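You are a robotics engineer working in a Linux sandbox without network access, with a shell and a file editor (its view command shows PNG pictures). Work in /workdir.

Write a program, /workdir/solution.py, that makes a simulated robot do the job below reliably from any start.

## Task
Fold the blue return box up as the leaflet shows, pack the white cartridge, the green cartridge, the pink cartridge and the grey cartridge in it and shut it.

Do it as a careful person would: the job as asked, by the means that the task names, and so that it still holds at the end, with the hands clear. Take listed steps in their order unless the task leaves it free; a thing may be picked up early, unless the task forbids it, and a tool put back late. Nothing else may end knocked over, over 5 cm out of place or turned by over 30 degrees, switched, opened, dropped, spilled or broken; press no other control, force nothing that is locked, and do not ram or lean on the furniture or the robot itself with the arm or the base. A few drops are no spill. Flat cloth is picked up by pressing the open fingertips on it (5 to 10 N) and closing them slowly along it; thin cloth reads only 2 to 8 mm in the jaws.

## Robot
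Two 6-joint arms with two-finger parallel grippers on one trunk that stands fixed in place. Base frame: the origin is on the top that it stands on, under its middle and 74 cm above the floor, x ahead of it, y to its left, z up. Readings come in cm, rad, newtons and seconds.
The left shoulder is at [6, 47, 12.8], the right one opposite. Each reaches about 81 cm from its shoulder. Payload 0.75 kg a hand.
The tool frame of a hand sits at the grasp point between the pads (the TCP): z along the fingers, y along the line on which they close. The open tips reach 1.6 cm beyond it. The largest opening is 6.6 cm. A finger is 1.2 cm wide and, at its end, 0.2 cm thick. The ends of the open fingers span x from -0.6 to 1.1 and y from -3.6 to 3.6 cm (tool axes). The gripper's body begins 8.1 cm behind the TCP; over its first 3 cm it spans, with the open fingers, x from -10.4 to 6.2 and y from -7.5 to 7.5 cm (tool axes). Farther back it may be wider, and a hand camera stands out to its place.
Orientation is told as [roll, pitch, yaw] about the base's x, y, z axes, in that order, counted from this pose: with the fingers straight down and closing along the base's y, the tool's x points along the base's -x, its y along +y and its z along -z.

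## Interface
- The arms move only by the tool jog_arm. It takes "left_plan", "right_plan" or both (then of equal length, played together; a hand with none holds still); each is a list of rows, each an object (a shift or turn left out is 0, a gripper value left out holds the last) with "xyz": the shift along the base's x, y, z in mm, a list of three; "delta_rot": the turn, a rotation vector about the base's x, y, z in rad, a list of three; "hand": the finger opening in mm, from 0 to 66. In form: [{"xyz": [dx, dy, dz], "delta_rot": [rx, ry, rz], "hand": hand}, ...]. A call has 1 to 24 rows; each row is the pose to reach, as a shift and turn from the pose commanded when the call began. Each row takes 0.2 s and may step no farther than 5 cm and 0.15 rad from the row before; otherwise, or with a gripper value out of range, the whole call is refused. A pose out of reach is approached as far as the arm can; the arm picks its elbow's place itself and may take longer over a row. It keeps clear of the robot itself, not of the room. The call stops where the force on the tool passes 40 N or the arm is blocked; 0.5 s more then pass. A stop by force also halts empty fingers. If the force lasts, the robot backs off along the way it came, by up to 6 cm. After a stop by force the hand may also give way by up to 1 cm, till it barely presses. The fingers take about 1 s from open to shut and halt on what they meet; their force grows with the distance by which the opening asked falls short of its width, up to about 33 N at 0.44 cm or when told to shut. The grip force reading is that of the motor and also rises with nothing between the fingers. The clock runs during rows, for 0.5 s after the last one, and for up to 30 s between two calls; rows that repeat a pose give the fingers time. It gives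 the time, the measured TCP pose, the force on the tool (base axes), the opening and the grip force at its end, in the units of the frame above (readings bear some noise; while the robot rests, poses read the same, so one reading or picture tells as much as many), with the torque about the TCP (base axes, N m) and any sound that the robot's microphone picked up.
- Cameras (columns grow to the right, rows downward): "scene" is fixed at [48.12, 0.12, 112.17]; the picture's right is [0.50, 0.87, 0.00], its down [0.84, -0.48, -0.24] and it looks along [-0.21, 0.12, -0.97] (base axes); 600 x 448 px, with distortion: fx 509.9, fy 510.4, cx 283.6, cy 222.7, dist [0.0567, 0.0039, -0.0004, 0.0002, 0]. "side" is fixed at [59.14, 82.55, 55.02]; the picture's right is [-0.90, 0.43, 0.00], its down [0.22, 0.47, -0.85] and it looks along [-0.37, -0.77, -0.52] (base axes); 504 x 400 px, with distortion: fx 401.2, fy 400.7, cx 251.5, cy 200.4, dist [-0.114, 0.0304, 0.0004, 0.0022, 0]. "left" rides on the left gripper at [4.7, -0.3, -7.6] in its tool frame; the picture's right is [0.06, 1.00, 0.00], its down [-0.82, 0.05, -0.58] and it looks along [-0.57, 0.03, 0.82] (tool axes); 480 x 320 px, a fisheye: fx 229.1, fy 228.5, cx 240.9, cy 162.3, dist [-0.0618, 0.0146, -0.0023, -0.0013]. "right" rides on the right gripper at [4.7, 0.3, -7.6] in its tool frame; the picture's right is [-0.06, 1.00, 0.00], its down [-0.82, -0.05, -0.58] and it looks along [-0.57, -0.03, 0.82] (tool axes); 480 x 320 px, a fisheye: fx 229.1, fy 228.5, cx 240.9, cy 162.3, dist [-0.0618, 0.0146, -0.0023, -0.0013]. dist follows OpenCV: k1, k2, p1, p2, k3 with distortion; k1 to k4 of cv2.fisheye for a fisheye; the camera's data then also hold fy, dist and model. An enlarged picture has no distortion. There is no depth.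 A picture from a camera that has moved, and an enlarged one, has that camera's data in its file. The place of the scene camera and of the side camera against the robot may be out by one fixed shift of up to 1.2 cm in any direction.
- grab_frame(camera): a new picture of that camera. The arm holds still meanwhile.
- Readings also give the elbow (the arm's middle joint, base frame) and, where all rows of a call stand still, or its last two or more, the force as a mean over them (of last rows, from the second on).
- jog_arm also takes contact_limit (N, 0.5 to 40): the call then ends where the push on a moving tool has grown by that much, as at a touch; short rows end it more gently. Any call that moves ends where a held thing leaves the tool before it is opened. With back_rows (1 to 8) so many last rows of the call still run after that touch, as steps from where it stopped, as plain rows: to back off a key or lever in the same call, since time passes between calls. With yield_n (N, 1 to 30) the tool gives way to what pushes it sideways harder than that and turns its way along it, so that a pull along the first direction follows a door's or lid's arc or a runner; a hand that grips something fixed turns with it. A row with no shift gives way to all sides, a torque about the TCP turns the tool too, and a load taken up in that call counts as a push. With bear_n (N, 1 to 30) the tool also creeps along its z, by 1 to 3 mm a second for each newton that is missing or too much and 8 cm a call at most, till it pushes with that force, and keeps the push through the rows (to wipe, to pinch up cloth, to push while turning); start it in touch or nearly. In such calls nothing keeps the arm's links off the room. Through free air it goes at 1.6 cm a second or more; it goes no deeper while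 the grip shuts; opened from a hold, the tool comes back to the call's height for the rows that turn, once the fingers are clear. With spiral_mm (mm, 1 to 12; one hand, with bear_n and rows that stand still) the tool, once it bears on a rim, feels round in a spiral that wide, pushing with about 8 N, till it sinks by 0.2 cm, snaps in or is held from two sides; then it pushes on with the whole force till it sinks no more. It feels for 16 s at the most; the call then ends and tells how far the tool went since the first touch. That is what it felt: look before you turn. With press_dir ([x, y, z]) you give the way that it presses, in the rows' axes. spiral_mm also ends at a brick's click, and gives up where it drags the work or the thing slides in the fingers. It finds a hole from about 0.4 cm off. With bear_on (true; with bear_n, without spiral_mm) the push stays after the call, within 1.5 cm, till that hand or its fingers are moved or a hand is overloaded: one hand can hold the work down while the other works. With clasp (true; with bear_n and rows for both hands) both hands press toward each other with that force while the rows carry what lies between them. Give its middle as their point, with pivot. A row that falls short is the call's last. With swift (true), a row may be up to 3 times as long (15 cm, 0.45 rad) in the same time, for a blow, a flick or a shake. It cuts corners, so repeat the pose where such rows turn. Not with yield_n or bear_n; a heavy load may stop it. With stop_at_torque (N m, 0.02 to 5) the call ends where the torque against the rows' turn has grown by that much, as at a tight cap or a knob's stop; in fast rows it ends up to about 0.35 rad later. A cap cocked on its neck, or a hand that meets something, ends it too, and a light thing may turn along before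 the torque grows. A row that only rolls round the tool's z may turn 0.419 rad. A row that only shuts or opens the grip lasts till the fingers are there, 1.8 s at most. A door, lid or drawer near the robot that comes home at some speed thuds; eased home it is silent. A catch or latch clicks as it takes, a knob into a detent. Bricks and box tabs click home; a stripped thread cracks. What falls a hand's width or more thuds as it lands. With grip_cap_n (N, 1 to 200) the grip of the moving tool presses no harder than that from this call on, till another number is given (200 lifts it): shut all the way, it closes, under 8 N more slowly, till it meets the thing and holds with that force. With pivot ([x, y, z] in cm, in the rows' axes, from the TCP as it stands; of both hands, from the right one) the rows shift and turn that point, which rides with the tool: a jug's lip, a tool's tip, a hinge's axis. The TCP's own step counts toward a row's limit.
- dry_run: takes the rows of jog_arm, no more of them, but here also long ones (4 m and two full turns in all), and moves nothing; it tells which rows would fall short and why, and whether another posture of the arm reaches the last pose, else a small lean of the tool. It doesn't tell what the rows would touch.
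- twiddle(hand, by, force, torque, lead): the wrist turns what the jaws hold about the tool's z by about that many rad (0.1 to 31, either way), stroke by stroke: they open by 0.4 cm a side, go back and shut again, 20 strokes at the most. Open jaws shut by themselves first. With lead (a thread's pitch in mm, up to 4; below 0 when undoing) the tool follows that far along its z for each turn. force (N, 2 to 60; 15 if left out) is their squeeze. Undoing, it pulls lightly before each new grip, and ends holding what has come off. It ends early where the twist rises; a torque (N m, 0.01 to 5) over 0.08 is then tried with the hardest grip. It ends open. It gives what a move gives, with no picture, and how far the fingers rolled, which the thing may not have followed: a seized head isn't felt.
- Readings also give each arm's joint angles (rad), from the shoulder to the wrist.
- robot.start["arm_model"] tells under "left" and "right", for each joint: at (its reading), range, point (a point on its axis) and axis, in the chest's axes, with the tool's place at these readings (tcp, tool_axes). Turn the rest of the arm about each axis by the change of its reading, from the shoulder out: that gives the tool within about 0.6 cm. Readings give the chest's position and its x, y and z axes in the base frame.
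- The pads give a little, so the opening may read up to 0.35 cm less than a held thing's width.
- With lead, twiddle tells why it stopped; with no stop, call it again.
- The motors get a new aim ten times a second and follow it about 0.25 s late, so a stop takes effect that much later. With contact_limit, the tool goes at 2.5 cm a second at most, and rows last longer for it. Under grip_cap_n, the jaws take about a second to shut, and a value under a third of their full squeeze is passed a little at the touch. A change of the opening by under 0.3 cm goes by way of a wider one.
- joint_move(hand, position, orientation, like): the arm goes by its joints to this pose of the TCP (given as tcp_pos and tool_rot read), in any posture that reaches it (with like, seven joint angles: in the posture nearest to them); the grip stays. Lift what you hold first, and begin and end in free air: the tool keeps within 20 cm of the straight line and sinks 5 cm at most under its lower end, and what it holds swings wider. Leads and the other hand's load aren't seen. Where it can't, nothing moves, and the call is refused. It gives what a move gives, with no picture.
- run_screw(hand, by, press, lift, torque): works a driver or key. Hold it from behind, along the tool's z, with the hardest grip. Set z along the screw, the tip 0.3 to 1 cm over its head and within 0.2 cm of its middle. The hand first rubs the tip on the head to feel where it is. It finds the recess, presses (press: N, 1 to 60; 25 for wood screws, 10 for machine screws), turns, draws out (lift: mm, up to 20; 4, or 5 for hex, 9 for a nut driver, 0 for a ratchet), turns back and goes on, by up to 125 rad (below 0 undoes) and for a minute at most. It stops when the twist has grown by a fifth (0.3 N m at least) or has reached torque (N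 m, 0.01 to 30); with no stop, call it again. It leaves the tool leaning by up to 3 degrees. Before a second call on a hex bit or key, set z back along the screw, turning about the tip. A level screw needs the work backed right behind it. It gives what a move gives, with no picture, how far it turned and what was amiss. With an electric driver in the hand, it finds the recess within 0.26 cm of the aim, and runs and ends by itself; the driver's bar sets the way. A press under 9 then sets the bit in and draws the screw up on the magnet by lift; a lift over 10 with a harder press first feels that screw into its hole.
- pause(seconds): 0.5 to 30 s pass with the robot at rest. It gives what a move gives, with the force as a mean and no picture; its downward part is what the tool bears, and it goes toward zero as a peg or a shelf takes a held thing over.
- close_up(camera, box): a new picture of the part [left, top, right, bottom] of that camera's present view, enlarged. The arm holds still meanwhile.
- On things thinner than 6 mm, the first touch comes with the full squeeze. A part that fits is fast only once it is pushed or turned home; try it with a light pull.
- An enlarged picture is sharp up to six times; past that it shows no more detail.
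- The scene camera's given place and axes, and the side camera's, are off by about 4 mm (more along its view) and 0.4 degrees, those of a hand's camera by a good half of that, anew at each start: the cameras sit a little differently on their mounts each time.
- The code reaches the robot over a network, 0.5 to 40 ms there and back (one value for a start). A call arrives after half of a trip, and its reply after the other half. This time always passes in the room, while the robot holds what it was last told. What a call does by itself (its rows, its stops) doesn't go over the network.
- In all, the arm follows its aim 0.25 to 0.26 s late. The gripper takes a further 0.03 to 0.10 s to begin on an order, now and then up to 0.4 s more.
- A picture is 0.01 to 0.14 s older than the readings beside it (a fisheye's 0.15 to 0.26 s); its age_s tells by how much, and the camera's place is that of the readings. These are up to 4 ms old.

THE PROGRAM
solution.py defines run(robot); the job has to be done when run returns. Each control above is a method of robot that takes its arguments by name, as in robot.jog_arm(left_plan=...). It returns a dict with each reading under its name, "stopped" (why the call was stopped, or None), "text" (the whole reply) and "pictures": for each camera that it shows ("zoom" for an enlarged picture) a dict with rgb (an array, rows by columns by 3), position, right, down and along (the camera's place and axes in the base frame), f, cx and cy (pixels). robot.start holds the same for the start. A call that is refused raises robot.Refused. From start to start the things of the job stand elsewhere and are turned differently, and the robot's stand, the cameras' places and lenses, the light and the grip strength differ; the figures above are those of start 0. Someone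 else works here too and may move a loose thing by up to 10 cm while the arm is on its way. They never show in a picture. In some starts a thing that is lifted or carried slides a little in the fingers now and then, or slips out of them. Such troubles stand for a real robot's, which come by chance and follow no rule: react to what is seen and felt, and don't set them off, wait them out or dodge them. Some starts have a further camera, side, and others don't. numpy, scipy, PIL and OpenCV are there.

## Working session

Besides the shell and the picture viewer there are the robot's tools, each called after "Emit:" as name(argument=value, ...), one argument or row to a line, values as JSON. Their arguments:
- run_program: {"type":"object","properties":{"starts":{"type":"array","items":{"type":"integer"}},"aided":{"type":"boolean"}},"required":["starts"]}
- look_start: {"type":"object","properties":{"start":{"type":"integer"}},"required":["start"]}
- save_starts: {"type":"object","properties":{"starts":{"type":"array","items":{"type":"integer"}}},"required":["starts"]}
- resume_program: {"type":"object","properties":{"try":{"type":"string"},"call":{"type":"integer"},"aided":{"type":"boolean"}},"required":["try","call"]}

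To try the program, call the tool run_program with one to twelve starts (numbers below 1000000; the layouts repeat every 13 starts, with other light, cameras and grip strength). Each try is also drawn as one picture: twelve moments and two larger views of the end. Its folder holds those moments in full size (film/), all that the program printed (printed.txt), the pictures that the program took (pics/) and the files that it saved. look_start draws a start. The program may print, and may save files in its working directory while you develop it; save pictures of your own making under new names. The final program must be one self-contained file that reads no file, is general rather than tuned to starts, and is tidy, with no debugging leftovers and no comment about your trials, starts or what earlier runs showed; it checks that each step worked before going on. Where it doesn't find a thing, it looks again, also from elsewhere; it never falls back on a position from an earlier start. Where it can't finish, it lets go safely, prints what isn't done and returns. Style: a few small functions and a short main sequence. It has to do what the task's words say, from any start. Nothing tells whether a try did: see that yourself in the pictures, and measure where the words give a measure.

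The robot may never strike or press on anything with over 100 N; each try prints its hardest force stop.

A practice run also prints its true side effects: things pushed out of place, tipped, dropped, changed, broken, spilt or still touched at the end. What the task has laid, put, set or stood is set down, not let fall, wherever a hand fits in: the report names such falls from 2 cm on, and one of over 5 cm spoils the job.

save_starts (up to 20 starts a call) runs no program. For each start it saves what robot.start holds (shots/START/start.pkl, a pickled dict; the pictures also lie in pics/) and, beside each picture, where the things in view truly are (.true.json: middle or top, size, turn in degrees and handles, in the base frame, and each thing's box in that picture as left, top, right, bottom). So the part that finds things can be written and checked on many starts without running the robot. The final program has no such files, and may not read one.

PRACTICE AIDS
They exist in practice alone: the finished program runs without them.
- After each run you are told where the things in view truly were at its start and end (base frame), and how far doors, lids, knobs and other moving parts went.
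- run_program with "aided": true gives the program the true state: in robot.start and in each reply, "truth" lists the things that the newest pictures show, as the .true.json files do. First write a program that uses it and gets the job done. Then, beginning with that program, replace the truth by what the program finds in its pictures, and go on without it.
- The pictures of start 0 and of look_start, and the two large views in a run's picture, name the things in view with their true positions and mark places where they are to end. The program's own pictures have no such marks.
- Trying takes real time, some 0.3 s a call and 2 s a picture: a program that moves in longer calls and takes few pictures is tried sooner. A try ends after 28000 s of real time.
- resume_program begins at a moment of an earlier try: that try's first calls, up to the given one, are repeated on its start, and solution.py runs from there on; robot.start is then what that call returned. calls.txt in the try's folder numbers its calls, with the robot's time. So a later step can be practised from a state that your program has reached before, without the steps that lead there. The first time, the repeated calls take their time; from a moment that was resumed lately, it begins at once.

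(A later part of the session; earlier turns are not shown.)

```bash
cd /workdir/dev/n; cat 3_steps.py
```

```text
# ---------------------------------------------------------------- moves that many steps share

END = {LEFT: 1, RIGHT: -1}  # the end of the box, along u, at which each hand works


def attempt(step, bot, *args):
    """Does a step, and again from where it left off if it fails."""
    for _ in range(2):
        try:
            return step(bot, *args)
        except Failed as trouble:
            print(f"Trying again: {trouble}.")
    return step(bot, *args)


def approach(bot, side, pose, gap, raised=False, via=9 * Z):
    """Brings a hand to pose(box), in free air, and looks at the box from there; again if it has moved."""
    bot.swing(side, shifted(pose(bot.box), via), raised)
    bot.look()
    for _ in range(3):
        bot.move(side, [shifted(pose(bot.box), via), pose(bot.box)], gap)
        bot.settle(side)
        if bot.look(side) < 1.5:
            return bot.box
        bot.shift(side, via)
    raise Failed("the box does not stay in place")


def let_go(bot, side):
    """Frees a hand from whatever it is at, setting down what it carries, and parks it."""
    arm = bot.arms[side]
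    if 2.5 < arm.gap < 3.9 and arm.force > 10:
        for _ in range(2):
            bot.bear(side, 2, 24)
    bot.move(side, [arm.pose])
    bot.grip(side, min(arm.gap + 2.5, OPEN))
    bot.move(side, [shifted(backed(arm.aim, 1), Z), shifted(backed(arm.aim, 7), 3 * Z)])
    bot.park(side)


def release(bot, side, gap=4.):
    """Lets go of a wall held from above."""
    bot.move(side, [bot.arms[side].pose])
    bot.grip(side, gap)
    bot.shift(side, 7 * Z, 11 * Z + 14 * END[side] * Y + 3 * X)


def hold_front(bot, side, facing=1):
    """Grips the front wall from above, which stands it upright; the gripper's bulky side faces its own end or not."""
    def pose(box, up=0):
        outward = END[side] * box.U
        return backed((box(3 * END[side], -6.65, 4.6), aimed(slope(-outward, 78), facing * outward)), up)
    box = approach(bot, side, lambda box: shifted(pose(box, 5.5), -.6 * box.V), 3.8, via=5 * Z + 8 * END[side] * Y)
    bot.move(side, [shifted(pose(box), -.6 * box.V)], step=1)
    bot.play({side: line(bot.arms[side].aim, pose(box), rows=5)}, {side: np.linspace(3.3, 1, 5)})
    if not .1 < bot.grip(side) < .6:
        release(bot, side)
        raise Failed("the front wall is not in the jaws")
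    bot.expect({"front": 90})


def drag(bot, side, goal):
    """Slides the box to a place by the wall that this hand holds."""
    bot.look()
    for _ in range(3):
        box, (p, R) = bot.box, bot.arms[side].pose
        if apart(box, goal) < 1.2:
            return
        places = np.linspace(box.place, goal.place, 4 + int(np.abs((goal.place - box.place) * [1, 1, .3]).max()))
        path = [(place(*(p - box.origin) @ box.R), place.R @ box.R.T @ R) for place in starmap(Box, places)]
        bot.move(side, path[:1])
        bot.play({side: path}, bear_n=2, press_dir=DOWN)
        bot.box = Box(*goal.place, box.folds)
        bot.look()
    check(apart(bot.box, goal) < 2, "the box does not slide to its place")


def hold_box(bot, side, goal, force, facing=1):
    """Takes the box by its front wall, brings it to a place and keeps it pressed down there."""
    hold_front(bot, side, facing)
    try:
        drag(bot, side, goal)
    except Failed:
        release(bot, side)
        raise
    bot.bear(side, force, bear_on=True)


def pry(bot, side, edge, inward, R):
    """Bends a flat flap up: a fingertip on the table is pushed against its edge and raised."""
    arm = bot.arms[side]
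    bot.move(side, [tip_at(edge - .8 * inward + .9 * Z, R, OPEN)])
    bot.bear(side, 2, 9)
    bot.play({side: line(arm.aim, shifted(arm.aim, 1.2 * inward), .3)}, bear_n=2, press_dir=DOWN)
    bot.play({side: [arm.aim] * 6}, {side: np.linspace(5.5, 1.2, 6)})
    bot.shift(side, 1.3 * inward + 2.6 * Z, step=.4)
    bot.shift(side, -5.5 * inward + 1.2 * Z, gap=4, step=1)


# ---------------------------------------------------------------- getting ready

HOME = Box(27.2, -18.3, 90)  # here the lid rises clear of the mast, and the left flap lies clear of the tray


def find_blank(bot):
    """Looks for the flat box with the scene camera and, failing that, with each hand's."""
    def found(view):
        bot.box = track([view], search(view, Box(25, 0, 0), range(0, 360, 4)))
        return support([view], bot.box) > SEEN
    if found(bot.scene_view()):
        return
    for side in SIDES:
        bot.swing(side, (28 * X + 14 * END[side] * Y + 30 * Z, aimed(-Z, END[side] * Y)))
        view = bot.hand_view(side)
        bot.park(side)
        if found(bot.scene_view()) or found(view):
            return
    raise Failed("the flat box is not in sight")


def on_blank(box, side, z):
    """The pose in which a hand's shut fingers press on its end of the flat blank."""
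    if side == LEFT:
        return tip_at(box(15, 0, z), aimed(slope(-Y, 72), X))
    return tip_at(box(-21, 0, z), aimed(slope(Y, 80), -Y + .3 * X))


def at_home(box):
    return np.all(np.abs(box.place - HOME.place) < [2, 2.2, 6]) and box(9.45, 28, 0)[1] < -7.3


def square_up(bot):
    """Both hands press on the ends of the blank and slide it to where it is folded."""
    for side in (RIGHT, LEFT):
        bot.swing(side, on_blank(bot.box, side, 14))
    bot.look()
    box = bot.box
    for side in SIDES:
        bot.move(side, [on_blank(box, side, 14), on_blank(box, side, 3.5)], 0)
        bot.settle(side)
        bot.move(side, [on_blank(box, side, 1.5)])
        bot.bear(side, 4, 10)
    ahead = HOME.place - box.place
    ahead[2] += np.clip(.4 * ahead[2], -3, 4)  # the card turns a little less than the fingertips do
    way = [Box(*box.place + ahead * [share**.7, share**.7, share]) for share in np.linspace(0, 1, 21)]
    paths = {side: [shifted(bot.arms[side].aim, on_blank(place, side, 0)[0] - on_blank(box, side, 0)[0])
                    for place in way] for side in SIDES}
    bot.play(paths, bear_n=4, press_dir=DOWN)
    bot.play({side: line(bot.arms[side].aim, paths[side][-1], rows=4) for side in SIDES}, bear_n=4, press_dir=DOWN)
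    for side in SIDES:
        bot.shift(side, 3 * Z, 13 * Z, gap=OPEN)
    bot.park(LEFT)
    bot.box = HOME
    bot.look()
    check(at_home(bot.box), "the flat box did not slide to its place")


def calibrate_scene(bot):
    """Finds how far the scene camera's height is out, from the size of the blank."""
    view = bot.scene_view(bot.box.rim()[0], 4)

    def world(values):
        return Box(*values[:3]), [View(view.picture, (view.eye + values[3] * Z, view.axes))]
    values, _ = fit(world, [*bot.box.place, 0], [2, 2, 6, 2], (.8, .4))
    bot.box, bot.scene_rise = Box(*values[:3]), bot.scene_rise + values[3]


def calibrate(bot, side):
    """Finds an arm's errors by looking at the blank in several postures."""
    out, shots = END[side] * Y, []
    for dip, mount, far, high, raised in ((90, X, 7, 12, False), (70, -X, 5, 12, False), (30, -out - Z, 13, 16, False),
                                          (35, X, 17, 9, False), (70, out, 7, 12, False), (50, Z, 12, 12, True)):
        if bot.try_swing(side, tip_at(27 * X - 5 * Y + far * out + high * Z, aimed(slope(-out, dip), mount)), raised):
            shots.append(bot.shot(side))
    check(bot.look() < .5, "the box was moved while the arm measured it")
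    errors, count = arm_errors(shots, bot.box)
    check(len(shots) > 3 and count > 500, f"the {side} hand's camera does not see the box")
    bot.arms[side].errors = errors
    bot.arms[side].learn()


def get_ready(bot):
    """Brings the blank to its place, measures the robot against it, and holds it down with the right hand."""
    find_blank(bot)
    if not at_home(bot.box):
        attempt(square_up, bot)
    calibrate_scene(bot)
    try:
        calibrate(bot, RIGHT)
        box = approach(bot, RIGHT, lambda box: on_blank(box, RIGHT, 4), 0)
        check(apart(box, HOME) < 3.5, "the flat box has been moved")
        bot.move(RIGHT, [on_blank(box, RIGHT, 1)])
        bot.bear(RIGHT, 6, bear_on=True)
        calibrate(bot, LEFT)
    except Failed:
        for side in SIDES:
            let_go(bot, side)
        raise


# ---------------------------------------------------------------- folding the box

WALL = {1: "back", -1: "front"}  # by their side along v


def ear_grip(box, wall, angle, most=90):
    """The left hand's pose on a wall's ear as the wall folds; the ear's bend keeps the gripper off the table."""
    bend = np.radians(min(np.interp(angle, [0, 10, 20, 45, 90, 175], [38, 35, 36, 42, 5, -36]), most))
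    skew = np.radians(np.interp(angle, [30, 80], [-14 if wall < 0 else -3, 21]))
    up, inner = slope(wall * box.V, -angle), slope(wall * box.V, -angle - 90)
    ear = np.cos(bend) * box.U + np.sin(bend) * inner
    return box(10.47, wall * 6.65, .15) + 4.1 * up + 2.8 * ear, aimed(-np.cos(skew) * ear - np.sin(skew) * up, up)


def under_ear(box, wall):
    return aimed(slope(-box.U, 33) - .15 * (wall < 0) * box.V, wall * box.V)


def pry_ear(bot, wall):
    """Bends a wall's flat ear at the left end up from the table."""
    ear = WALL[wall] + " ear", 1
    box = approach(bot, LEFT, lambda box: tip_at(box(18, wall * 9.4, 3), under_ear(box, wall), OPEN), OPEN, True,
                   9 * Z + 3 * Y)
    pry(bot, LEFT, box(16.83, wall * 9.4, 0), -box.U, under_ear(box, wall))
    bot.look(LEFT, unsure=[within(ear, 0, 40, 4)])
    check(bot.box.folds[ear] > 11, "the ear has not come up")


def take_ear(bot, wall):
    """Grips a wall's ear at the left end; returns how far up the wall already stands."""
    angle = bot.box.folds.get(WALL[wall], 0)
    if angle > 15:
        box = approach(bot, LEFT, lambda box: backed(ear_grip(box, wall, angle, 28), 7), OPEN, True)
        bot.move(LEFT, [ear_grip(box, wall, angle, 28)], step=1)
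    else:
        attempt(pry_ear, bot, wall)
        box, angle = bot.box, 0
        below, R = backed(ear_grip(box, wall, 0), -TIP)[0] * [1, 1, 0], under_ear(box, wall)
        bot.move(LEFT, [tip_at(below + far * box.U + high * Z, R, 4) for far, high in ((8, 2), (7, .9))], 4)
        bot.settle(LEFT)
        bot.move(LEFT, [tip_at(below + .6 * box.U + .8 * Z, R, 4)], step=.8)
    bot.play({LEFT: line(bot.arms[LEFT].aim, ear_grip(box, wall, angle), rows=6)}, {LEFT: np.linspace(3.4, 0, 6)})
    bot.grip(LEFT)
    return angle


def fold_wall(bot, wall):
    """Folds the front or back wall by its ear, far enough past upright that it springs back to nearly that."""
    def swing_wall(angles):
        return not bot.play({LEFT: [ear_grip(box, wall, angle) for angle in angles]}) and bot.arms[LEFT].gap > .1
    name, start, box = WALL[wall], take_ear(bot, wall), bot.box
    folded = bot.arms[LEFT].gap > .1 and swing_wall([*np.arange(start, 30, 2.5), *np.arange(max(start, 30), 156, 5)])
    if folded:
        if wall < 0:
            bot.bear(LEFT, 18, 8)
        swing_wall(range(150, 89, -5))
        bot.expect({name: 78, (name + " ear", 1): 0})
    bot.grip(LEFT, 3)
    bot.shift(LEFT, 7 * box.U + 3 * Z, 12 * box.U + 8 * Z)
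    bot.look(LEFT, unsure=[within(name, 0, 94), within("lid", -40, 10)])
    check(folded and bot.box.folds[name] > 60, f"the {name} wall does not stand")


def ears(end, angle):
    return {(name + " ear", end): angle for name in WALL.values()}


def unsure_ears(end):
    return [within(ear, 0, 120, 4) for ear in ears(end, 0)]


def least_ear(box, end):
    return min(map(box.folds.get, ears(end, 0)))


def push_ears(bot, side):
    """Sweeps both ears of an end inward, past square, with the shut fingers."""
    def pose(box, u, v, z):
        return tip_at(box(END[side] * u, v, z), aimed(slope(-END[side] * box.U, 38), Z))
    box = approach(bot, side, lambda box: pose(box, 21, -8, 6), 0, True, 6 * Z + 3 * END[side] * Y)
    way = (19, 10.5, 4), (14.3, 10.3, 3.3), (14, 6, 3.3), (12, 4, 3.5), (9.5, 4, 3.5), (7.5, 5, 3.5), (9, 3.5, 4), (19, 2, 5)
    bot.move(side, [pose(box, u, wall * v, z) for wall in (-1, 1) for u, v, z in way] + [pose(box, 21, 0, 10)], step=1.5)
    bot.expect(ears(END[side], 70))
    bot.look(side, unsure=[within("back", 56, 90), *unsure_ears(END[side])])
    check(least_ear(bot.box, END[side]) > 45, "an ear has not gone in")


def at_end(box, side, u, z, dip, gap):
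    """The pose for working on an end wall, by the place of the outer fingertip."""
    outward = END[side] * box.U
    return tip_at(box(END[side] * u, -.5, z), aimed(slope(-outward, dip), -box.V), gap, outward - Z)


def pry_end(bot):
    """Bends the edge of the flat flap at the left end up from the table."""
    box = approach(bot, LEFT, lambda box: at_end(box, LEFT, 25, 3, 33, OPEN), OPEN)
    pry(bot, LEFT, box(24.05, 0, 0), -box.U, at_end(box, LEFT, 0, 0, 33, 0)[1])
    bot.look(LEFT, unsure=[within(("inner", 1), 0, 40, 4)])
    check(bot.box.folds["inner", 1] > 8, "the end flap's edge has not come up")


def tilt_box(bot, degrees):
    """The left hand, which grips the finished end wall, tilts the other end of the box up."""
    box, (p, R) = bot.box, bot.arms[LEFT].pose
    turn, foot = rot(box.V * np.radians(degrees)), box(10.8, 0, 0)
    p = foot + turn @ (box(10.45, (p - foot) @ box.V, p[2]) - foot)
    bot.play({LEFT: line(bot.arms[LEFT].aim, (p, turn @ aimed(-Z, -box.V)), rows=4)})


def flap(end, outer, roll):
    """The folds of an end's flap: of its outer wall, and of the two creases above it together."""
    return {("outer", end): outer, ("top", end): roll / 2, ("inner", end): roll / 2}


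def look_at_flap(bot, side):
    """How far up an end's outer wall stands."""
    states = [*product(range(0, 61, 5), range(0, 131, 10)), (90, 180)]
    bot.look(side, unsure=[[flap(END[side], *state) for state in states], within("lid", -30, 10)])
    return bot.box.folds["outer", END[side]]


def lift_end(bot, side):
    """Lifts an end's flap against the ears and bends its inner wall over, so that it springs back only halfway."""
    box = approach(bot, side, lambda box: at_end(box, side, 27, 4, 40, OPEN), OPEN, via=3 * Z)
    edge = box.rim()[0][RIM_PANEL == list(PANELS).index(("inner", END[side])), 2].max()
    entry = np.clip(edge - 3, .8, 3.2)
    bot.move(side, [at_end(box, side, 25.5, entry, 40, OPEN)])
    bot.settle(side)
    if side == RIGHT:
        tilt_box(bot, 4)
    bot.move(side, [at_end(box, side, 22, min(entry, 1.6), 40, OPEN)], step=.9)
    if side == RIGHT:
        tilt_box(bot, -1)
    arc = [(10.8 + 8.2 * np.cos(angle), .15 + 8.2 * np.sin(angle), 36) for angle in np.radians([30, 55, 75, 92])]
    over = 7, 9, 36
    for keys in [(22, min(entry, 1.6), 40), (19, 1, 40), *arc, over], [over, (12, 9.3, 36), (21, 9, 36), (27, 7, 36)]:
        bot.follow(side, [(*key, OPEN) for key in keys], lambda *key: at_end(box, side, *key))
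    check(look_at_flap(bot, side) > 24, "the end flap does not stay up")


def lie_across_ears(bot):
    """The right hand's open fingers pull the back wall upright by its ear, and hold both walls down by their ears."""
    def pose(box, v, z):
        R = aimed(slope(box.U, 12), Z)
< truncated lines 347-364 >
...::-1]

    def pose(box, wall, u, v, z=3.3):
        return tip_at(box(end * u, wall * v, z), aimed(slope(box.V, 55 if wall > 0 else 90), -box.V))
    approach(bot, side, lambda box: pose(box, -1, 15.5, 1.5, 10), 0, via=5 * Z + 3 * end * Y)
    for reach in 5.3, 5.9, 6.4:
        box = bot.box
        for wall in walls:
            bot.move(side, [pose(box, wall, 15.5, 1.5, 12), pose(box, wall, 15.5, 1.5, 8)])
            bot.settle(side)
            way = (15.5, 1.5), (10.5, 2.4), (8.3, 3.3), (7, 4.4), (6.6, reach), (6.7, 3.5), (6.7, 2.5, 9), (6.7, 2.5, 12)
            bot.move(side, [pose(box, wall, *point) for point in way], step=1.2)
        bot.move(side, [pose(box, 1, 20, -2, 14)])
        bot.expect(ears(end, 90))
        bot.look(side, unsure=[*unsure_ears(end), within(("outer", end), 0, 45, 3)])
        walls = [wall for wall in walls if bot.box.folds[WALL[wall] + " ear", end] < 85]
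        if not walls:
            return
    check(least_ear(bot.box, end) > 78, "an ear does not stay in")


def roll_end(bot, side):
    """Stands an end's outer wall up, rolls its inner wall over the ears, and drives its tabs into the base."""
    end, arm = END[side], bot.arms[side]
    if bot.box.folds["outer", end] < 40:
        attempt(lift_end, bot, side)
    low = np.clip(6.3 * np.sin(np.radians(bot.box.folds["outer", end])) - 1, 1.4, 3.4)
    keys = [(26, low, 40, 5.5), (20, low, 38, 5.5), (16.3, low, 36, 5.5), (14, 3.7, 35, 5.5), (11.5, 3.7, 35, 5.5),
            (11.4, 3.7, 55, 4.6), (11.9, 4.5, 75, 4.2), (12, 4.3, 85, 3.9), (11.9, 3.6, 90, 4), (12, 3.4, 97, 3.8),
            (12.1, 3.6, 105, 3.2), (11.9, 3.6, 105, 2.3)]
    box = approach(bot, side, lambda box: at_end(box, side, *keys[0]), 5.5, via=6 * Z)
    if not any(bot.follow(side, pair, lambda *key: at_end(box, side, *key)) or np.linalg.norm(arm.lag) > 1.6
               for pair in zip(keys, keys[1:])):
        bot.grip(side)
        bot.grip(side, 0, 12)  # leaning, the jaws press the wall's foot to the ears and leave its top free to sink
        bot.bear(side, 18, 10)
    bot.move(side, [arm.pose])
    bot.grip(side, min(arm.gap + 3, OPEN))
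    bot.move(side, [at_end(box, side, 13.2, 10, 90, 4.5)])
    bot.move(side, [at_end(box, side, 20, 13, 50, OPEN), at_end(box, side, 25, 7, 36, OPEN)], OPEN)
    check(look_at_flap(bot, side) > 80 or bot.clicked, "the end wall springs open")
    press_end(bot, side, -1, 14)
    bot.move(side, [on_end(bot.box, side, 10, -1, 9), on_end(bot.box, side, 15, -1, 12)], step=1.5)
    if not bot.clicked:
        bot.move(side, [at_end(box, side, 20, 13, 50, OPEN), at_end(box, side, 25, 7, 36, OPEN)], OPEN)
        look_at_flap(bot, side)
        raise Failed("the end wall's tabs have not clicked home")
    bot.expect(flap(end, 90, 180) | ears(end, 90))


def on_end(box, side, u, v, z):
    return tip_at(box(END[side] * u, v, z), aimed(slope(-END[side] * box.U, 35), -box.V))


def press_end(bot, side, v, force, **options):
    """Lays the shut fingers on top of an end wall and presses, which also drives its tabs into the base."""
    bot.move(side, [on_end(bot.box, side, 14, v, 8.5)], 0)
    bot.settle(side)
    bot.move(side, [on_end(bot.box, side, 9.8, v, 7.8)], step=1)
    bot.bear(side, force, 10, **options)


def hold_end(bot):
    """The left hand, which is over the finished end wall, grips it."""
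    bot.look(LEFT)
    pose = bot.box(10.45, -.5, 4.4), aimed(-Z, -bot.box.V)
    bot.move(LEFT, [backed(pose, 6)], 3)
    bot.settle(LEFT)
    bot.move(LEFT, [pose], step=1)
    if not .5 < bot.grip(LEFT) < 1.4:
        release(bot, LEFT)
        raise Failed("the end wall is not in the jaws")


def fold_walls(bot):
    for wall in WALL:
        attempt(fold_wall, bot, wall)
    bot.shift(RIGHT, 12 * Z)


def fold_left_end(bot):
    attempt(hold_box, bot, RIGHT, bot.box, 8)
    attempt(push_ears, bot, LEFT)
    attempt(pry_end, bot)
    attempt(lift_end, bot, LEFT)
    bot.shift(LEFT, 8 * Z)
    bot.park(LEFT)
    drag(bot, RIGHT, Box(28, -4, 90))
    release(bot, RIGHT)
    bot.expect({"front": 81})
    attempt(hold_box, bot, LEFT, Box(28, -4, 90), 10)
    attempt(push_ears, bot, RIGHT)
    attempt(lie_across_ears, bot)
    release(bot, LEFT)
    crease_ears(bot, LEFT)
    bot.clicked = False
    attempt(roll_end, bot, LEFT)


def fold_right_end(bot):
    attempt(hold_end, bot)
    bot.shift(RIGHT, 4 * Z, 8 * Z - 8 * Y)
    drag(bot, LEFT, Box(27, 4, 90))
    tilt_box(bot, -1)
    crease_ears(bot, RIGHT)
    bot.clicked = False
    attempt(roll_end, bot, RIGHT)
    bot.shift(RIGHT, 3 * Z - 20 * Y)
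    bot.park(RIGHT)


# ---------------------------------------------------------------- packing

HUES = {"white": (0, 0, 1), "green": (-1, 1, 0), "pink": (1, -1, 0), "grey": (-1, -1, -1)}
SLOTS = [(-4.7, 3.2), (1.7, 3.2), (-1.7, -2.2), (4.7, -2.2)] + [(u, v) for v in (3.2, .5, -2.2) for u in range(-5, 6)]


def leaning(point, along):
    """The pose for a cartridge that lies along a direction; the gripper leans toward that end."""
    return point + .6 * along, aimed(slope(-along, 73), along)


def survey(bot):
    """The cartridges in the box and those outside it; the left hand's camera looks for any that are missing."""
    bot.park(LEFT)
    bot.look()
    box, found = bot.box, []

    def add(view, middle):
        found.extend([new for new in find_cartridges(view, middle, 16)
                      if all(np.linalg.norm(new.top - old.top) > 2 for old in found)])
    for middle in (30, 38), (28, 8), (8, 28), (28, -22):
        if len(found) < len(HUES):
            add(bot.scene_view(level_grid(middle, 16, 3.9, 2).reshape(-1, 3), 4), middle)
    for x, y, toward in (32, 42, X), (32, 26, X), (14, 26, -Y), (*box.origin[:2], -box.V):
        if len(found) < len(HUES):
            bot.swing(LEFT, leaning(np.array([x, y, 14]), toward))
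            add(bot.hand_view(LEFT), (x, y))
    check(len(found) == len(HUES), "a cartridge is not in sight")
    inside = [np.all(np.abs((one.top - box.origin) @ box.R)[:2] < [9, 5.5]) for one in found]
    return [list(compress(found, np.equal(inside, where))) for where in (True, False)]


def pick(bot, cartridge):
    """Grips a cartridge across its middle, after a look from close by, and lifts it."""
    def pose(cartridge, up):
        away = np.sign(cartridge.along @ (unit(cartridge.top - SHOULDER[LEFT]) + .3 * X))
        return shifted(leaning(cartridge.top, away * cartridge.along), (up - .1) * Z)
    bot.swing(LEFT, pose(cartridge, 12))
    for _ in range(3):
        bot.move(LEFT, [pose(cartridge, 9), pose(cartridge, 4.5)], 5.4)
        bot.settle(LEFT)
        near = find_cartridges(bot.hand_view(LEFT), cartridge.top, 4)
        check(near, "the cartridge is no longer where it was")
        before, cartridge = cartridge, min(near, key=lambda one: np.linalg.norm(one.top - cartridge.top))
        if np.linalg.norm(cartridge.top - before.top) < 1:
            break
    bot.move(LEFT, [pose(cartridge, 2.5), pose(cartridge, 0)], step=1)
    held = 3 < bot.grip(LEFT) < 3.8
    if not held:
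        bot.grip(LEFT, 5.4)
    bot.shift(LEFT, 3 * Z, 9.5 * Z)
    check(held, "the cartridge is not in the jaws")


def put_in(bot, packed):
    """Sets the held cartridge down on a free spot of the box's floor."""
    def room(slot):
        ends = bot.box(*slot, CARTRIDGE_TOP) + np.outer([-1, 0, 1], bot.box.V)
        return min([4.2] + [np.linalg.norm(ends - one.top - k * one.along, axis=1).min()
                            for one in packed for k in (-1, 0, 1)])

    def pose(up):
        return leaning(bot.box(*slot, 2.3 + up), -bot.box.V)
    slot = max(SLOTS, key=room)
    bot.move(LEFT, [shifted(pose(9.5), -6 * bot.box.V), pose(9)], step=2)
    bot.look(LEFT)
    bot.move(LEFT, [pose(9), pose(3.5)], step=2)
    bot.settle(LEFT)
    if bot.arms[LEFT].gap > 2.5:
        bot.move(LEFT, [pose(.8 if room(slot) > 3.5 else 2.6)], step=1)
        bot.bear(LEFT, 2, 6)
    bot.grip(LEFT, 4.4)
    bot.shift(LEFT, 4 * Z, 10 * Z - 2 * bot.box.V, 13 * Z - 12 * bot.box.V, step=2)


def pack(bot):
    """Packs the cartridges in the order of their names."""
    drag(bot, LEFT, Box(27, -1, 145))
    release(bot, LEFT, 3)
    for _ in range(3 * len(HUES)):
        packed, loose = survey(bot)
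        if not loose:
            return
        ordered = []
        for hue in HUES.values():
            ordered.append(max((one for one in packed + loose if all(one is not other for other in ordered)),
                               key=lambda one: one.colour @ hue))
        try:
            pick(bot, next(one for one in ordered if any(one is other for other in loose)))
            put_in(bot, packed)
        except Failed as trouble:
            print(f"Trying again: {trouble}.")
    raise Failed("a cartridge is still outside the box")


# ---------------------------------------------------------------- shutting the box

def lid_axes(box, angle):
    """The lid's hinge, and the directions up the lid and out of its inner face when it leans forward by an angle."""
    hinge = box(0, 6.65, .15) + 6.38 * slope(box.V, -box.folds["back"])
    return hinge, slope(-box.V, angle - 90), slope(-box.V, angle)


def at_wing(box, side, angle, u, up, out, turn, gap):
    """The pose with the lid's side between the jaws, by the place of the fingertip in front of the lid."""
    hinge, S, N = lid_axes(box, angle)
    outward, turn = END[side] * box.U, np.radians(turn)
    R = aimed(-np.cos(turn) * outward - np.sin(turn) * N - .27 * S, S)
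    return tip_at(hinge + u * outward + up * S + out * N, R, gap, N)


def at_tuck(box, angle, fold, radius=4.4):
    """The pose in which the right hand's shut fingers push the tuck flap to a fold, above the front wall."""
    hinge, S, N = lid_axes(box, angle)
    crease, c, s = hinge + 6 * box.U + 13 * S, np.cos(np.radians(fold)), np.sin(np.radians(fold))
    radius = min(radius, crease[2] - 7.9)
    point = crease + radius * (c * S + s * N) + .85 * (s * S - c * N)
    return tip_at(point, aimed(.45 * box.U + .45 * box.V - .77 * Z, -box.V))


def lean(box):
    return box.folds["back"] + box.folds["lid"] - 90


def pinch_wing(bot, side):
    """Sweeps a wing round with one finger while the other backs the lid, and pinches it flat on the lid."""
    keys = [(17.5, 6.2, -2.8, 0, 6), (12.9, 6.2, -2.8, 0, 6), (12.9, 6.2, -1, 0, 6), (12.8, 6.2, 2.3, 12, 6),
            (12.4, 6.2, 3.7, 30, 6), (11.3, 6.4, 4.4, 45, 6), (9.9, 7.2, 4.5, 32, 6), (8.2, 8.6, 3.7, 10, 6),
            (7.3, 9.8, 3, 0, 4.8), (7.3, 10.1, .9, 0, 1.7)]
    bot.look(unsure=[within("back", 82, 92), within("lid", -30, 60)])
    box = approach(bot, side, lambda box: at_wing(box, side, lean(box), *keys[0]), 6, True, 2 * Z + 2 * END[side] * Y)
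    bot.follow(side, keys, lambda *key: at_wing(box, side, lean(box), *key))
    bot.settle(side)
    if not .45 < bot.grip(side) < .9:
        leave_wing(bot, side)
        raise Failed("the wing is not pinched against the lid")
    bot.expect({("wing", END[side]): 170})


def leave_wing(bot, side):
    """Lets go of the lid and its wing, and measures how far the wing springs back."""
    box, wing = bot.box, ("wing", END[side])
    keys = [(7.3, 10, .6, 0, 1.1), (7.3, 10, 3, 0, 4.8), (13, 9, 3, 0, 4.8), (19, 9, 3, 0, 4.8)]
    bot.follow(side, keys, lambda *key: at_wing(box, side, lean(box), *key))
    bot.look(side, unsure=[within(wing, 0, 120, 4)])
    return bot.box.folds[wing]


def fold_wing(bot, side):
    pinch_wing(bot, side)
    check(leave_wing(bot, side) > 86, "the wing springs back too far")


def fold_tuck(bot, box):
    """The right hand's shut fingers fold the tuck flap of the half lowered lid, and stay on it."""
    for radius in 4.6, 3.8, 3.2:
        bot.swing(RIGHT, shifted(at_tuck(box, 36, -35), 5 * Z - 10 * box.U))
        bot.move(RIGHT, [at_tuck(box, 36, -35, radius + 2), at_tuck(box, 36, -35, radius)], 0)
        bot.settle(RIGHT)
        bot.play({RIGHT: [at_tuck(box, 36, fold, np.interp(fold, [60, 110], [radius, 4.4])) for fold in range(-30, 123, 4)]})
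        bot.expect({"lid": 126 - box.folds["back"], "tuck": 110})
        bot.look(LEFT, RIGHT, unsure=[within("tuck", -20, 130, 5)])
        if bot.box.folds["tuck"] > 70:
            return
        bot.shift(RIGHT, -6 * box.V + 2 * Z, -7 * box.V + 10 * Z - 6 * box.U)
    raise Failed("the tuck flap does not fold")


def tuck_in(bot):
    """The left hand lowers the lid by its pinched wing while the right folds the tuck flap in behind the front wall."""
    def lid(angles):
        return [at_wing(box, LEFT, angle, 7.3, 10, .45, 0, .7) for angle in angles]
    box, (left, right) = bot.box, bot.arms.values()
    bot.play({LEFT: lid(np.linspace(lean(box), 36, 18))})
    bot.settle(LEFT)
    fold_tuck(bot, box)
    for angles in range(38, 51, 2), (52, 53, 54), (55, 56, 57), range(58, 73, 2):
        lead = left.lag - right.lag
        bot.play({LEFT: lid(angles), RIGHT: [shifted(at_tuck(box, angle, 116), lead) for angle in angles]})
    bot.shift(RIGHT, 2 * Z - 2.5 * box.V, 7 * Z - 4 * box.V - 6 * box.U, 9 * Z - 20 * box.U, step=1.5)
    bot.play({LEFT: lid([73, 74, 75])})
    bot.expect({"lid": 164 - box.folds["back"], "tuck": 100})


def leave_lid(bot):
    """The right hand holds the box down by its end wall while the left draws its fingers out from under the lid."""
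    box = approach(bot, RIGHT, lambda box: on_end(box, RIGHT, 14, -3.5, 8.5), 0, via=4 * Z - 3 * Y)
    press_end(bot, RIGHT, -3.5, 7, bear_on=True)
    keys = [(7.3, 10, .45, 0, .7), (7.6, 10, 1.1, -10, 1.4), (8, 10, 1.7, -20, 2), (10.5, 10, 1.7, -20, 2),
            (15, 10, 1.2, -20, 2)]
    bot.follow(LEFT, keys, lambda *key: at_wing(box, LEFT, 75, *key))
    bot.shift(LEFT, 5 * box.U + 5 * Z)
    bot.move(RIGHT, [on_end(box, RIGHT, u, -3.5, z) for u, z in ((10, 8), (14, 9), (18, 13))], step=1)
    bot.expect({("wing", 1): 92})
    bot.look(LEFT, RIGHT, unsure=[within("lid", 20, 94)])
    check(bot.box.folds["lid"] > 64, "the tuck flap has not gone in")


def press_lid(bot):
    """Presses the lid down on the walls, and sees that it stays there."""
    def pose(box, z):
        return tip_at(box(0, -4, z), aimed(slope(box.U, 55), -box.V))
    box = approach(bot, RIGHT, lambda box: pose(box, 13), 0, via=3 * Z)
    bot.move(RIGHT, [pose(box, 10)], step=1)
    bot.bear(RIGHT, 8, 24)
    bot.shift(RIGHT, 7 * Z, 12 * Z - 15 * box.U)
    bot.expect({"lid": 90, "tuck": 90})
    bot.look(RIGHT, LEFT, unsure=[within("lid", 50, 94)])
    check(lean(bot.box) > 85, "the lid does not stay down")


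def fold_wings(bot):
    """Folds the right wing, and leaves the left hand with the left one pinched against the lid."""
    attempt(hold_box, bot, LEFT, Box(29, -1, 90), 14, -1)
    attempt(fold_wing, bot, RIGHT)
    bot.shift(RIGHT, 6 * Z - 4 * Y)
    release(bot, LEFT)
    attempt(hold_box, bot, RIGHT, Box(28, -4, 90), 14)
    attempt(pinch_wing, bot, LEFT)
    release(bot, RIGHT)


def shut(bot):
    tuck_in(bot)
    leave_lid(bot)
    attempt(press_lid, bot)
```

```bash
cd /workdir/dev/n; sed -n 343,368p 3_steps.py; cat 2_vision.py
```

```text
def lie_across_ears(bot):
    """The right hand's open fingers pull the back wall upright by its ear, and hold both walls down by their ears."""
    def pose(box, v, z):
        R = aimed(slope(box.U, 12), Z)
        return box(-11.7, v, z) - R @ [1.2, 0, -.9], R
    box = bot.box
    bot.move(RIGHT, [shifted(pose(box, 2, 9.5), -7 * box.U), pose(box, 3.6, 9.3)], 6)
    bot.settle(RIGHT)
    bot.move(RIGHT, [pose(box, 3.6, 7.9)])
    bot.bear(RIGHT, 2)
    start = bot.arms[RIGHT].aim
    bot.play({RIGHT: line(start, shifted(start, -4.5 * box.V - .9 * Z), .35)}, bear_n=3, press_dir=DOWN)
    bot.bear(RIGHT, 7, bear_on=True)
    bot.look(unsure=[within("back", 60, 94)])
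    if bot.box.folds["back"] < 84:
        bot.shift(RIGHT, 3 * Z)
        raise Failed("the back wall is not upright")


def crease_ears(bot, side):
    """Presses each ear of an end flat against its wall, so that it springs back to square."""
    end, walls = END[side], list(WALL)[::-1]

    def pose(box, wall, u, v, z=3.3):
        return tip_at(box(end * u, wall * v, z), aimed(slope(box.V, 55 if wall > 0 else 90), -box.V))
    approach(bot, side, lambda box: pose(box, -1, 15.5, 1.5, 10), 0, via=5 * Z + 3 * end * Y)


# ---------------------------------------------------------------- the box

CARD = .3


def box_panels():
    """name -> (parent, a point on the crease, the direction away from it, outline), all in the flat blank."""
    def mirrored(half):
        return half + [(-u, v) for u, v in reversed(half)]
    panels = {
        "base": (None, (0, 0), (1, 0), mirrored([(10.8, -6.65), (10.8, 6.65)])),
        "front": ("base", (0, -6.65), (0, -1),
                  mirrored([(.4, -12), (.85, -12.35), (1.1, -13.03), (10.6, -13.03), (10.6, -6.65)])),
        "back": ("base", (0, 6.65), (0, 1), mirrored([(10.6, 6.65), (10.6, 13.03)])),
        "lid": ("back", (0, 13.03), (0, 1), mirrored([(9.85, 13.03), (9.85, 26.05)])),
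        "tuck": ("lid", (0, 26), (0, 1), mirrored([(9.45, 26), (9.4, 30), (8.85, 31.25), (7.5, 31.8)]))}
    ear = [(10.47, 7), (16.45, 7), (16.83, 7.35), (16.83, 11.2), (14.37, 12.56), (10.47, 12.84)]
    wing = [(9.73, 13.27), (10.7, 13.4), (11.6, 13.8), (12.95, 15), (14.15, 16.8), (15.2, 18.8), (15.2, 23.5),
            (9.73, 25.4)]
    for end in (1, -1):
        for name, parent, crease, outline in (
                ("outer", "base", 10.8, [(10.8, -6.83), (17.2, -6.83), (17.2, 6.83), (10.8, 6.83)]),
                ("top", ("outer", end), 17.13, [(17.13, -6.4), (17.77, -6.4), (17.77, 6.4), (17.13, 6.4)]),
                ("inner", ("top", end), 17.77, [(17.77, -6.4), (24.05, -6.1), (24.05, 6.1), (17.77, 6.4)]),
                ("back ear", "back", 10.47, ear),
                ("front ear", "front", 10.47, [(u, -v) for u, v in ear]),
                ("wing", "lid", 9.73, wing)):
            panels[name, end] = parent, (end * crease, 0), (end, 0), [(end * u, v) for u, v in outline]
    return panels


PANELS = box_panels()
STENCILS = np.array([cv2.fillPoly(np.zeros((700, 700), np.uint8), [np.int32(np.round((np.array(outline) + 35) * 10))], 1)
                     for *_, outline in PANELS.values()])


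def on_panel(index, points):
    """Whether points of the flat blank lie on the panels with these numbers."""
    cell = np.clip(np.round((points[..., :2] + 35) * 10), 0, 699).astype(int)
    return STENCILS[index, cell[..., 1], cell[..., 0]] > 0


def rim_points():
    """Points round every panel of the flat blank: panel's number, place, outward direction, whether on a cut edge."""
    rows = []
    for index, (*_, outline) in enumerate(PANELS.values()):
        corners = np.array(outline, np.float32)
        way = np.sign(cv2.contourArea(corners, True))
        for a, b in zip(corners, np.roll(corners, -1, 0)):
            count = max(1, int(np.linalg.norm(b - a) / .4))
            out = way * unit([b[1] - a[1], a[0] - b[0], 0])
            rows += [(index, [*a + (b - a) * (k + .5) / count, CARD / 2], out) for k in range(count)]
    index, points, out = map(np.array, zip(*rows))
    return index, points, out, ~on_panel(np.arange(len(PANELS))[:, None], points + .12 * out).any(0)


RIM_PANEL, RIM, RIM_OUT, RIM_CUT = rim_points()


class Box:
    """Where the box lies (u runs along its length, v toward its lid) and by how many degrees its panels are folded."""

    def __init__(self, x, y, yaw, folds=None):
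        self.place, self.folds = np.array([x, y, yaw], float), dict(folds or {})
        self.R, self.origin = rot(Z * np.radians(yaw)), np.array([x, y, 0.])
        self.U, self.V = self.R[:, 0], self.R[:, 1]

    def __call__(self, u, v, z):
        return self.origin + self.R @ [u, v, z]

    def folded(self, folds):
        return Box(*self.place, self.folds | folds)

    def frames(self):
        """For every panel, the turn and shift that take it from the flat blank to where it is."""
        frames = {None: (self.R, self.origin)}
        turns = rot([np.radians(self.folds.get(name, 0)) * np.array([away[1], -away[0], 0])
                     for name, (_, _, away, _) in PANELS.items()])
        for (name, (parent, crease, *_)), turn in zip(PANELS.items(), turns):
            (R, t), crease = frames[parent], np.array([*crease, CARD / 2])
            frames[name] = R @ turn, t + R @ (crease - turn @ crease)
        return [np.array(part) for part in zip(*map(frames.get, PANELS))]

    def rim(self):
        """The rim points, their outward directions and the normals of their panels."""
        R, t = (part[RIM_PANEL] for part in self.frames())
        return np.einsum("nij,nj->ni", R, RIM) + t, np.einsum("nij,nj->ni", R, RIM_OUT), R[:, :, 2]

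    def depth(self, eye, points):
        """How far from the eye the lines of sight through these points meet the card."""
        R, t = self.frames()
        start, rays = np.einsum("kji,kj->ki", R, eye - t)[:, None], unit(points - eye) @ R
        far = (CARD / 2 - start[..., 2]) / (rays[..., 2] + 1e-9)
        met = (far > 0) & on_panel(np.arange(len(PANELS))[:, None], start + far[..., None] * rays)
        return np.where(met, far, np.inf).min(0)


def apart(a, b):
    """How far the ends of the box travel between two places."""
    return np.linalg.norm((a.place - b.place) * [1, 1, .2])


# ---------------------------------------------------------------- seeing

class View:
    """A picture with its camera's place."""

    def __init__(self, picture, pose=None):
        self.picture = picture
        self.eye, self.axes = pose or (np.array(picture["position"]),
                                       np.column_stack([picture[key] for key in ("right", "down", "along")]))

    def pixels(self, points):
        x, y, z = np.moveaxis((points - self.eye) @ self.axes, -1, 0)
        lens, k = self.picture, self.picture.get("dist")
        if lens.get("model") == "fisheye":
            angle = np.arctan2(np.hypot(x, y), z)
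            scale = angle * np.polyval([*k[::-1], 1], np.minimum(angle, 1.5)**2) / (np.hypot(x, y) + 1e-9)
        else:
            scale = 1 / np.maximum(z, .001)
            if k is not None:
                scale = scale * np.polyval([k[4], k[1], k[0], 1], np.minimum((x * x + y * y) * scale**2, 1))
        return np.stack([lens["f"] * x * scale + lens["cx"], lens.get("fy", lens["f"]) * y * scale + lens["cy"]], -1)

    def colours(self, points):
        """The colours at a table of points; black outside the picture."""
        return cv2.remap(np.float32(self.picture["rgb"]), np.float32(self.pixels(points)), None, cv2.INTER_LINEAR)

    def bare(self, points):
        """Whether the bright table shows all round these points."""
        shown = cv2.remap(self.bright, np.float32(self.pixels(points[None])), None, cv2.INTER_NEAREST)[0]
        return (shown > 0) & (unit(points - self.eye) @ self.axes[:, 2] > .4)

    @cached_property
    def bright(self):
        rgb = np.float32(self.picture["rgb"])
        bright = (blueness(rgb) < .1) & (rgb[..., 0] > .7 * np.percentile(rgb[..., 0], 90))
        return cv2.erode(np.uint8(bright), np.ones((13, 13)))


def blueness(rgb):
    return (rgb[..., 2] - rgb[..., 0]) / (rgb[..., 2] + rgb[..., 0] + 12)


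def find_edges(view, box, reach, among=True):
    """Looks for the end of the blue near the rim points where it should show.

    Returns their numbers, their shifts to the face in view, and the planes of sight through the edges found."""
    points, out, normal = box.rim()
    face = normal * np.sign(((view.eye - points) * normal).sum(1))[:, None]
    points = points + CARD / 2 * face
    far, sight = np.linalg.norm(points - view.eye, axis=1), unit(points - view.eye)
    across = unit(np.cross(sight, np.cross(out, normal)))
    cut_shows = RIM_CUT & ((out * sight).sum(1) < -.3)
    across *= np.sign((across * (out - face * cut_shows[:, None])).sum(1))[:, None]
    behind = box.depth(view.eye, points + .5 * across) - far
    shows = among & (box.depth(view.eye, points) > far - .1) & (np.isinf(behind) | cut_shows & (behind > 1))
    index = np.nonzero(shows & (sight @ view.axes[:, 2] > .4) & (far > 4))[0]
    if not len(index):
        return index, np.zeros((0, 3)), np.zeros((0, 3))
    points, across, along = points[index], across[index], np.cross(out, normal)[index]
    step = np.maximum(.5 * far[index] / view.picture["f"], .04)[:, None]
    at = np.arange(-int(reach / step.min()) - 5, int(reach / step.min()) + 17) * step
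    rgb = sum(view.colours((points + k * along)[:, None] + at[..., None] * across[:, None]) for k in (-.15, 0, .15)) / 3
    blue, excess, at = blueness(rgb), rgb[..., 2] - rgb[..., 0], at[:, 4:-4]
    beyond = np.where(np.isinf(behind[index, None]), maximum_filter1d(blue, 11, origin=-5), blue)
    ends = (blue[:, :-8] > .2) & (beyond[:, 8:] < .12) & (rgb[:, 8:, 0] > np.maximum(rgb[:, :-8, 0] + 10, 55))
    drop = (excess[:, 2:-6] - excess[:, 6:-2]) * ends * (np.abs(at) <= reach)
    best = (drop * (1 - .5 * np.abs(at) / reach)).argmax(1)[:, None]
    peak = np.take_along_axis(drop, best, 1)
    weight = np.maximum(drop - peak / 2, 0) * (np.abs(np.arange(drop.shape[1]) - best) < 4)
    edge = points + ((weight * at).sum(1) / (weight.sum(1) + 1e-9))[:, None] * across
    planes = unit(np.cross(edge - view.eye, along)) @ view.axes / (.07 + step)
    found = peak[:, 0] > 8
    return index[found], CARD / 2 * face[index[found]], planes[found]


def fit(world, start, spread, reaches):
    """Adjusts numbers till the box and views made of them by world() agree; returns them and how many points do."""
    values = start = np.array(start, float)
    for reach in reaches:
        box, views = world(values)
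        edges, soft = [find_edges(view, box, reach) for view in views], max(1, 2 * reach)

        def misfit(trial):
            box, views = world(trial)
            rim = box.rim()[0]
            off = np.concatenate([(((rim[index] + face - view.eye) @ view.axes) * planes).sum(1)
                                  for view, (index, face, planes) in zip(views, edges)])
            return np.r_[np.sign(off) * soft * np.sqrt(np.log1p((off / soft)**2)), (trial - start) / spread]
        result = least_squares(misfit, values, x_scale=spread, max_nfev=10)
        values = result.x
    return values, int((np.abs(result.fun[:-len(start)]) < 1.1).sum())


def track(views, box):
    """The box's place and folds, from a near guess."""
    def world(values):
        return Box(*values[:3], dict(zip(box.folds, values[3:]))), views
    return world(fit(world, [*box.place, *box.folds.values()], [2, 2, 6] + [4] * len(box.folds), (1.6, .8, .4))[0])[0]


def level_grid(middle, half, cell, height):
    """A table of points on a level square."""
    steps = np.arange(-half, half, cell)
    return np.stack(np.broadcast_arrays(middle[0] + steps[:, None], middle[1] + steps, height), -1)


def search(view, box, turns):
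    """The box's rough place anywhere on the table, from its silhouette, trying these turns from its last yaw."""
    grid = level_grid((25, 0), 60, .5, CARD)
    rgb = view.colours(grid)
    seen = np.float32(np.where(blueness(rgb) > .22, 1, np.where(rgb[..., 0] > 90, -1, -.1)))
    best = (-np.inf,)
    for turn in turns:
        points = Box(*box.place + [0, 0, turn], box.folds).rim()[0] - view.eye
        cells = (view.eye - points * view.eye[2] / points[:, 2:] - box.origin)[:, 1::-1] / .5 + 70
        shape = np.zeros((141, 141), np.float32)
        for index in range(len(PANELS)):
            cv2.fillPoly(shape, [np.int32(np.round(cells[RIM_PANEL == index]))], 1)
        score = cv2.matchTemplate(seen, 2 * shape - cv2.dilate(shape, np.ones((9, 9))), cv2.TM_CCORR)
        i, j = np.unravel_index(score.argmax(), score.shape)
        best = max(best, (score[i, j] / shape.sum(), *grid[i + 70, j + 70, :2], box.place[2] + turn))
    return Box(*best[1:], box.folds)


def support(views, box):
    """How many separate bits of the views' edges this box accounts for, less those of its rim that lie on bare table."""
    def bits(view, points):
        return len(np.unique(np.round(unit(points - view.eye) * np.linalg.norm(view.eye - box.origin) / .7), axis=0))
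    rim = box.rim()[0]
    return sum(bits(view, rim[find_edges(view, box, .25)[0]]) - bits(view, rim[view.bare(rim)]) / 2 for view in views)


SEEN = 45  # the least support for a box that is really there


def within(name, least, most, step=2):
    return [{name: angle} for angle in range(least, most + 1, step)]


def measure(views, expected, unsure):
    """The box in these views, the last of which shows all of it. Of each list of unsure folds, the best is taken."""
    def refined(box):
        for choices in unsure:
            box = max(map(box.folded, choices), key=partial(support, views))
        return track(views, box) if unsure else box
    near, rough = track(views, expected), search(views[-1], expected, range(-32, 33, 4))
    if np.abs(rough.place - near.place).max() < 2:
        return refined(near)
    return max(refined(near), refined(track(views, rough)), key=partial(support, views))


CELL, CARTRIDGE_TOP, SLIT_PITCH = .08, 2.5, .46
Cartridge = namedtuple("Cartridge", "top along colour score")


def grille(degrees):
    """A cartridge's top with its eight dark slits, and the part of that picture that it fills."""
    along, across, _ = np.moveaxis(level_grid((0, 0), 30.5 * CELL, CELL, 0) @ rot(Z * np.radians(degrees)), -1, 0)
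    slits = (np.abs(along) < 4 * SLIT_PITCH) * (np.abs(across) < .9) * (.7 - np.cos(2 * np.pi * along / SLIT_PITCH))
    return np.float32(-slits), np.float32((np.abs(along) / 2.3)**4 + (np.abs(across) / 1.4)**4 < 1)


def find_cartridges(view, middle, half):
    """The cartridges that lie within a square of the table."""
    grid = level_grid(middle, half + 2.5, CELL, CARTRIDGE_TOP)
    rgb = view.colours(grid)
    grey, turns, scores = rgb.mean(2) - 128, np.arange(0, 180, 6), []
    for pattern, mask in map(grille, turns):
        pattern = mask * (pattern - pattern[mask > 0].mean())
        match, total, squares = (cv2.matchTemplate(image, part, cv2.TM_CCORR)
                                 for image, part in ((grey, pattern), (grey, mask), (grey**2, mask)))
        scores.append(match / np.linalg.norm(pattern) / np.sqrt(squares - total**2 / mask.sum() + 16 * mask.sum()))
    scores, found = np.array(scores), []
    best = scores.max(0)
    while best.max() > .55:
        i, j = np.unravel_index(best.argmax(), best.shape)
        weights = np.maximum(scores[:, i, j] - .7 * best[i, j], 0)
        turn = np.angle(weights @ np.exp(2j * np.radians(turns))) / 2
        found.append(Cartridge(grid[i + 30, j + 30], rot(Z * turn)[:, 0],
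                               np.percentile(rgb[i + 16:i + 45, j + 16:j + 45], 70, (0, 1)), best[i, j]))
        cv2.circle(best, (int(j), int(i)), int(2.8 / CELL), 0, -1)
    return found


def on_hand(picture, told, twists, errors):
    """The view of a hand's camera, given the pose read, its joints' twists and the arm's errors."""
    view, (p, R) = View(picture), twisted(told, twists @ errors[:6] + np.r_[errors[6:9], 0, 0, 0])
    eye = p + R @ ((view.eye - told[0]) @ told[1] + errors[9:12])
    return View(picture, (eye, R @ rot(errors[12:]) @ told[1].T @ view.axes))


ERROR_SPREAD = np.r_[[.04] * 6, [1.] * 3, [.3] * 3, [.005] * 3]


def arm_errors(shots, box):
    """An arm's errors, from its camera's shots of the flat blank."""
    return fit(lambda errors: (box, [on_hand(*shot, errors) for shot in shots]), np.zeros(15), ERROR_SPREAD,
               (4, 2.5, 1.2, .6, .3))


class Worker(Bot):
    """The robot with its eyes, and what it knows of the box."""

    def __init__(self, robot):
        super().__init__(robot)
        self.box, self.scene_rise = None, 0.

    def scene_view(self, points=None, margin=0):
        """The scene camera's view, enlarged round these points if any are given."""
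        if points is None:
            self.scene = picture = self.call("grab_frame", camera="scene")["pictures"]["scene"]
        else:
            pixels = View(self.scene).pixels(np.vstack([points + margin * way for way in (X, -X, Y, -Y)]))
            size = self.scene["rgb"].shape[1::-1]
            box = np.r_[np.clip(pixels.min(0), 0, np.subtract(size, 40)), np.clip(pixels.max(0), 40, size)]
            picture = self.call("close_up", camera="scene", box=box.astype(int).tolist())["pictures"]["zoom"]
        view = View(picture)
        return View(picture, (view.eye + self.scene_rise * Z, view.axes))

    def shot(self, side):
        """A hand camera's picture, with the pose read and the joints' twists."""
        arm = self.arms[side]
        self.call("pause", seconds=.5)
        return self.call("grab_frame", camera=side)["pictures"][side], arm.told, joints(side, arm.told, arm.raised)[1]

    def hand_view(self, side):
        return on_hand(*self.shot(side), self.arms[side].errors)

    def expect(self, folds):
        self.box = self.box.folded(folds)

    def look(self, *sides, unsure=()):
        """Measures the box's place anew, and the folds of the unsure panels; returns how far it has moved."""
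        near = [self.hand_view(side) for side in sides]
        for margin in 7, 20:
            views = near + [self.scene_view(self.box.rim()[0], margin)]
            box = measure(views, self.box, unsure)
            if support(views, box) > SEEN:
                break
        else:
            raise Failed("the box is not in sight")
        moved = apart(box, self.box)
        self.box = Box(*box.place, self.box.folds | {name: box.folds[name] for choices in unsure for name in choices[0]})
        return moved
```

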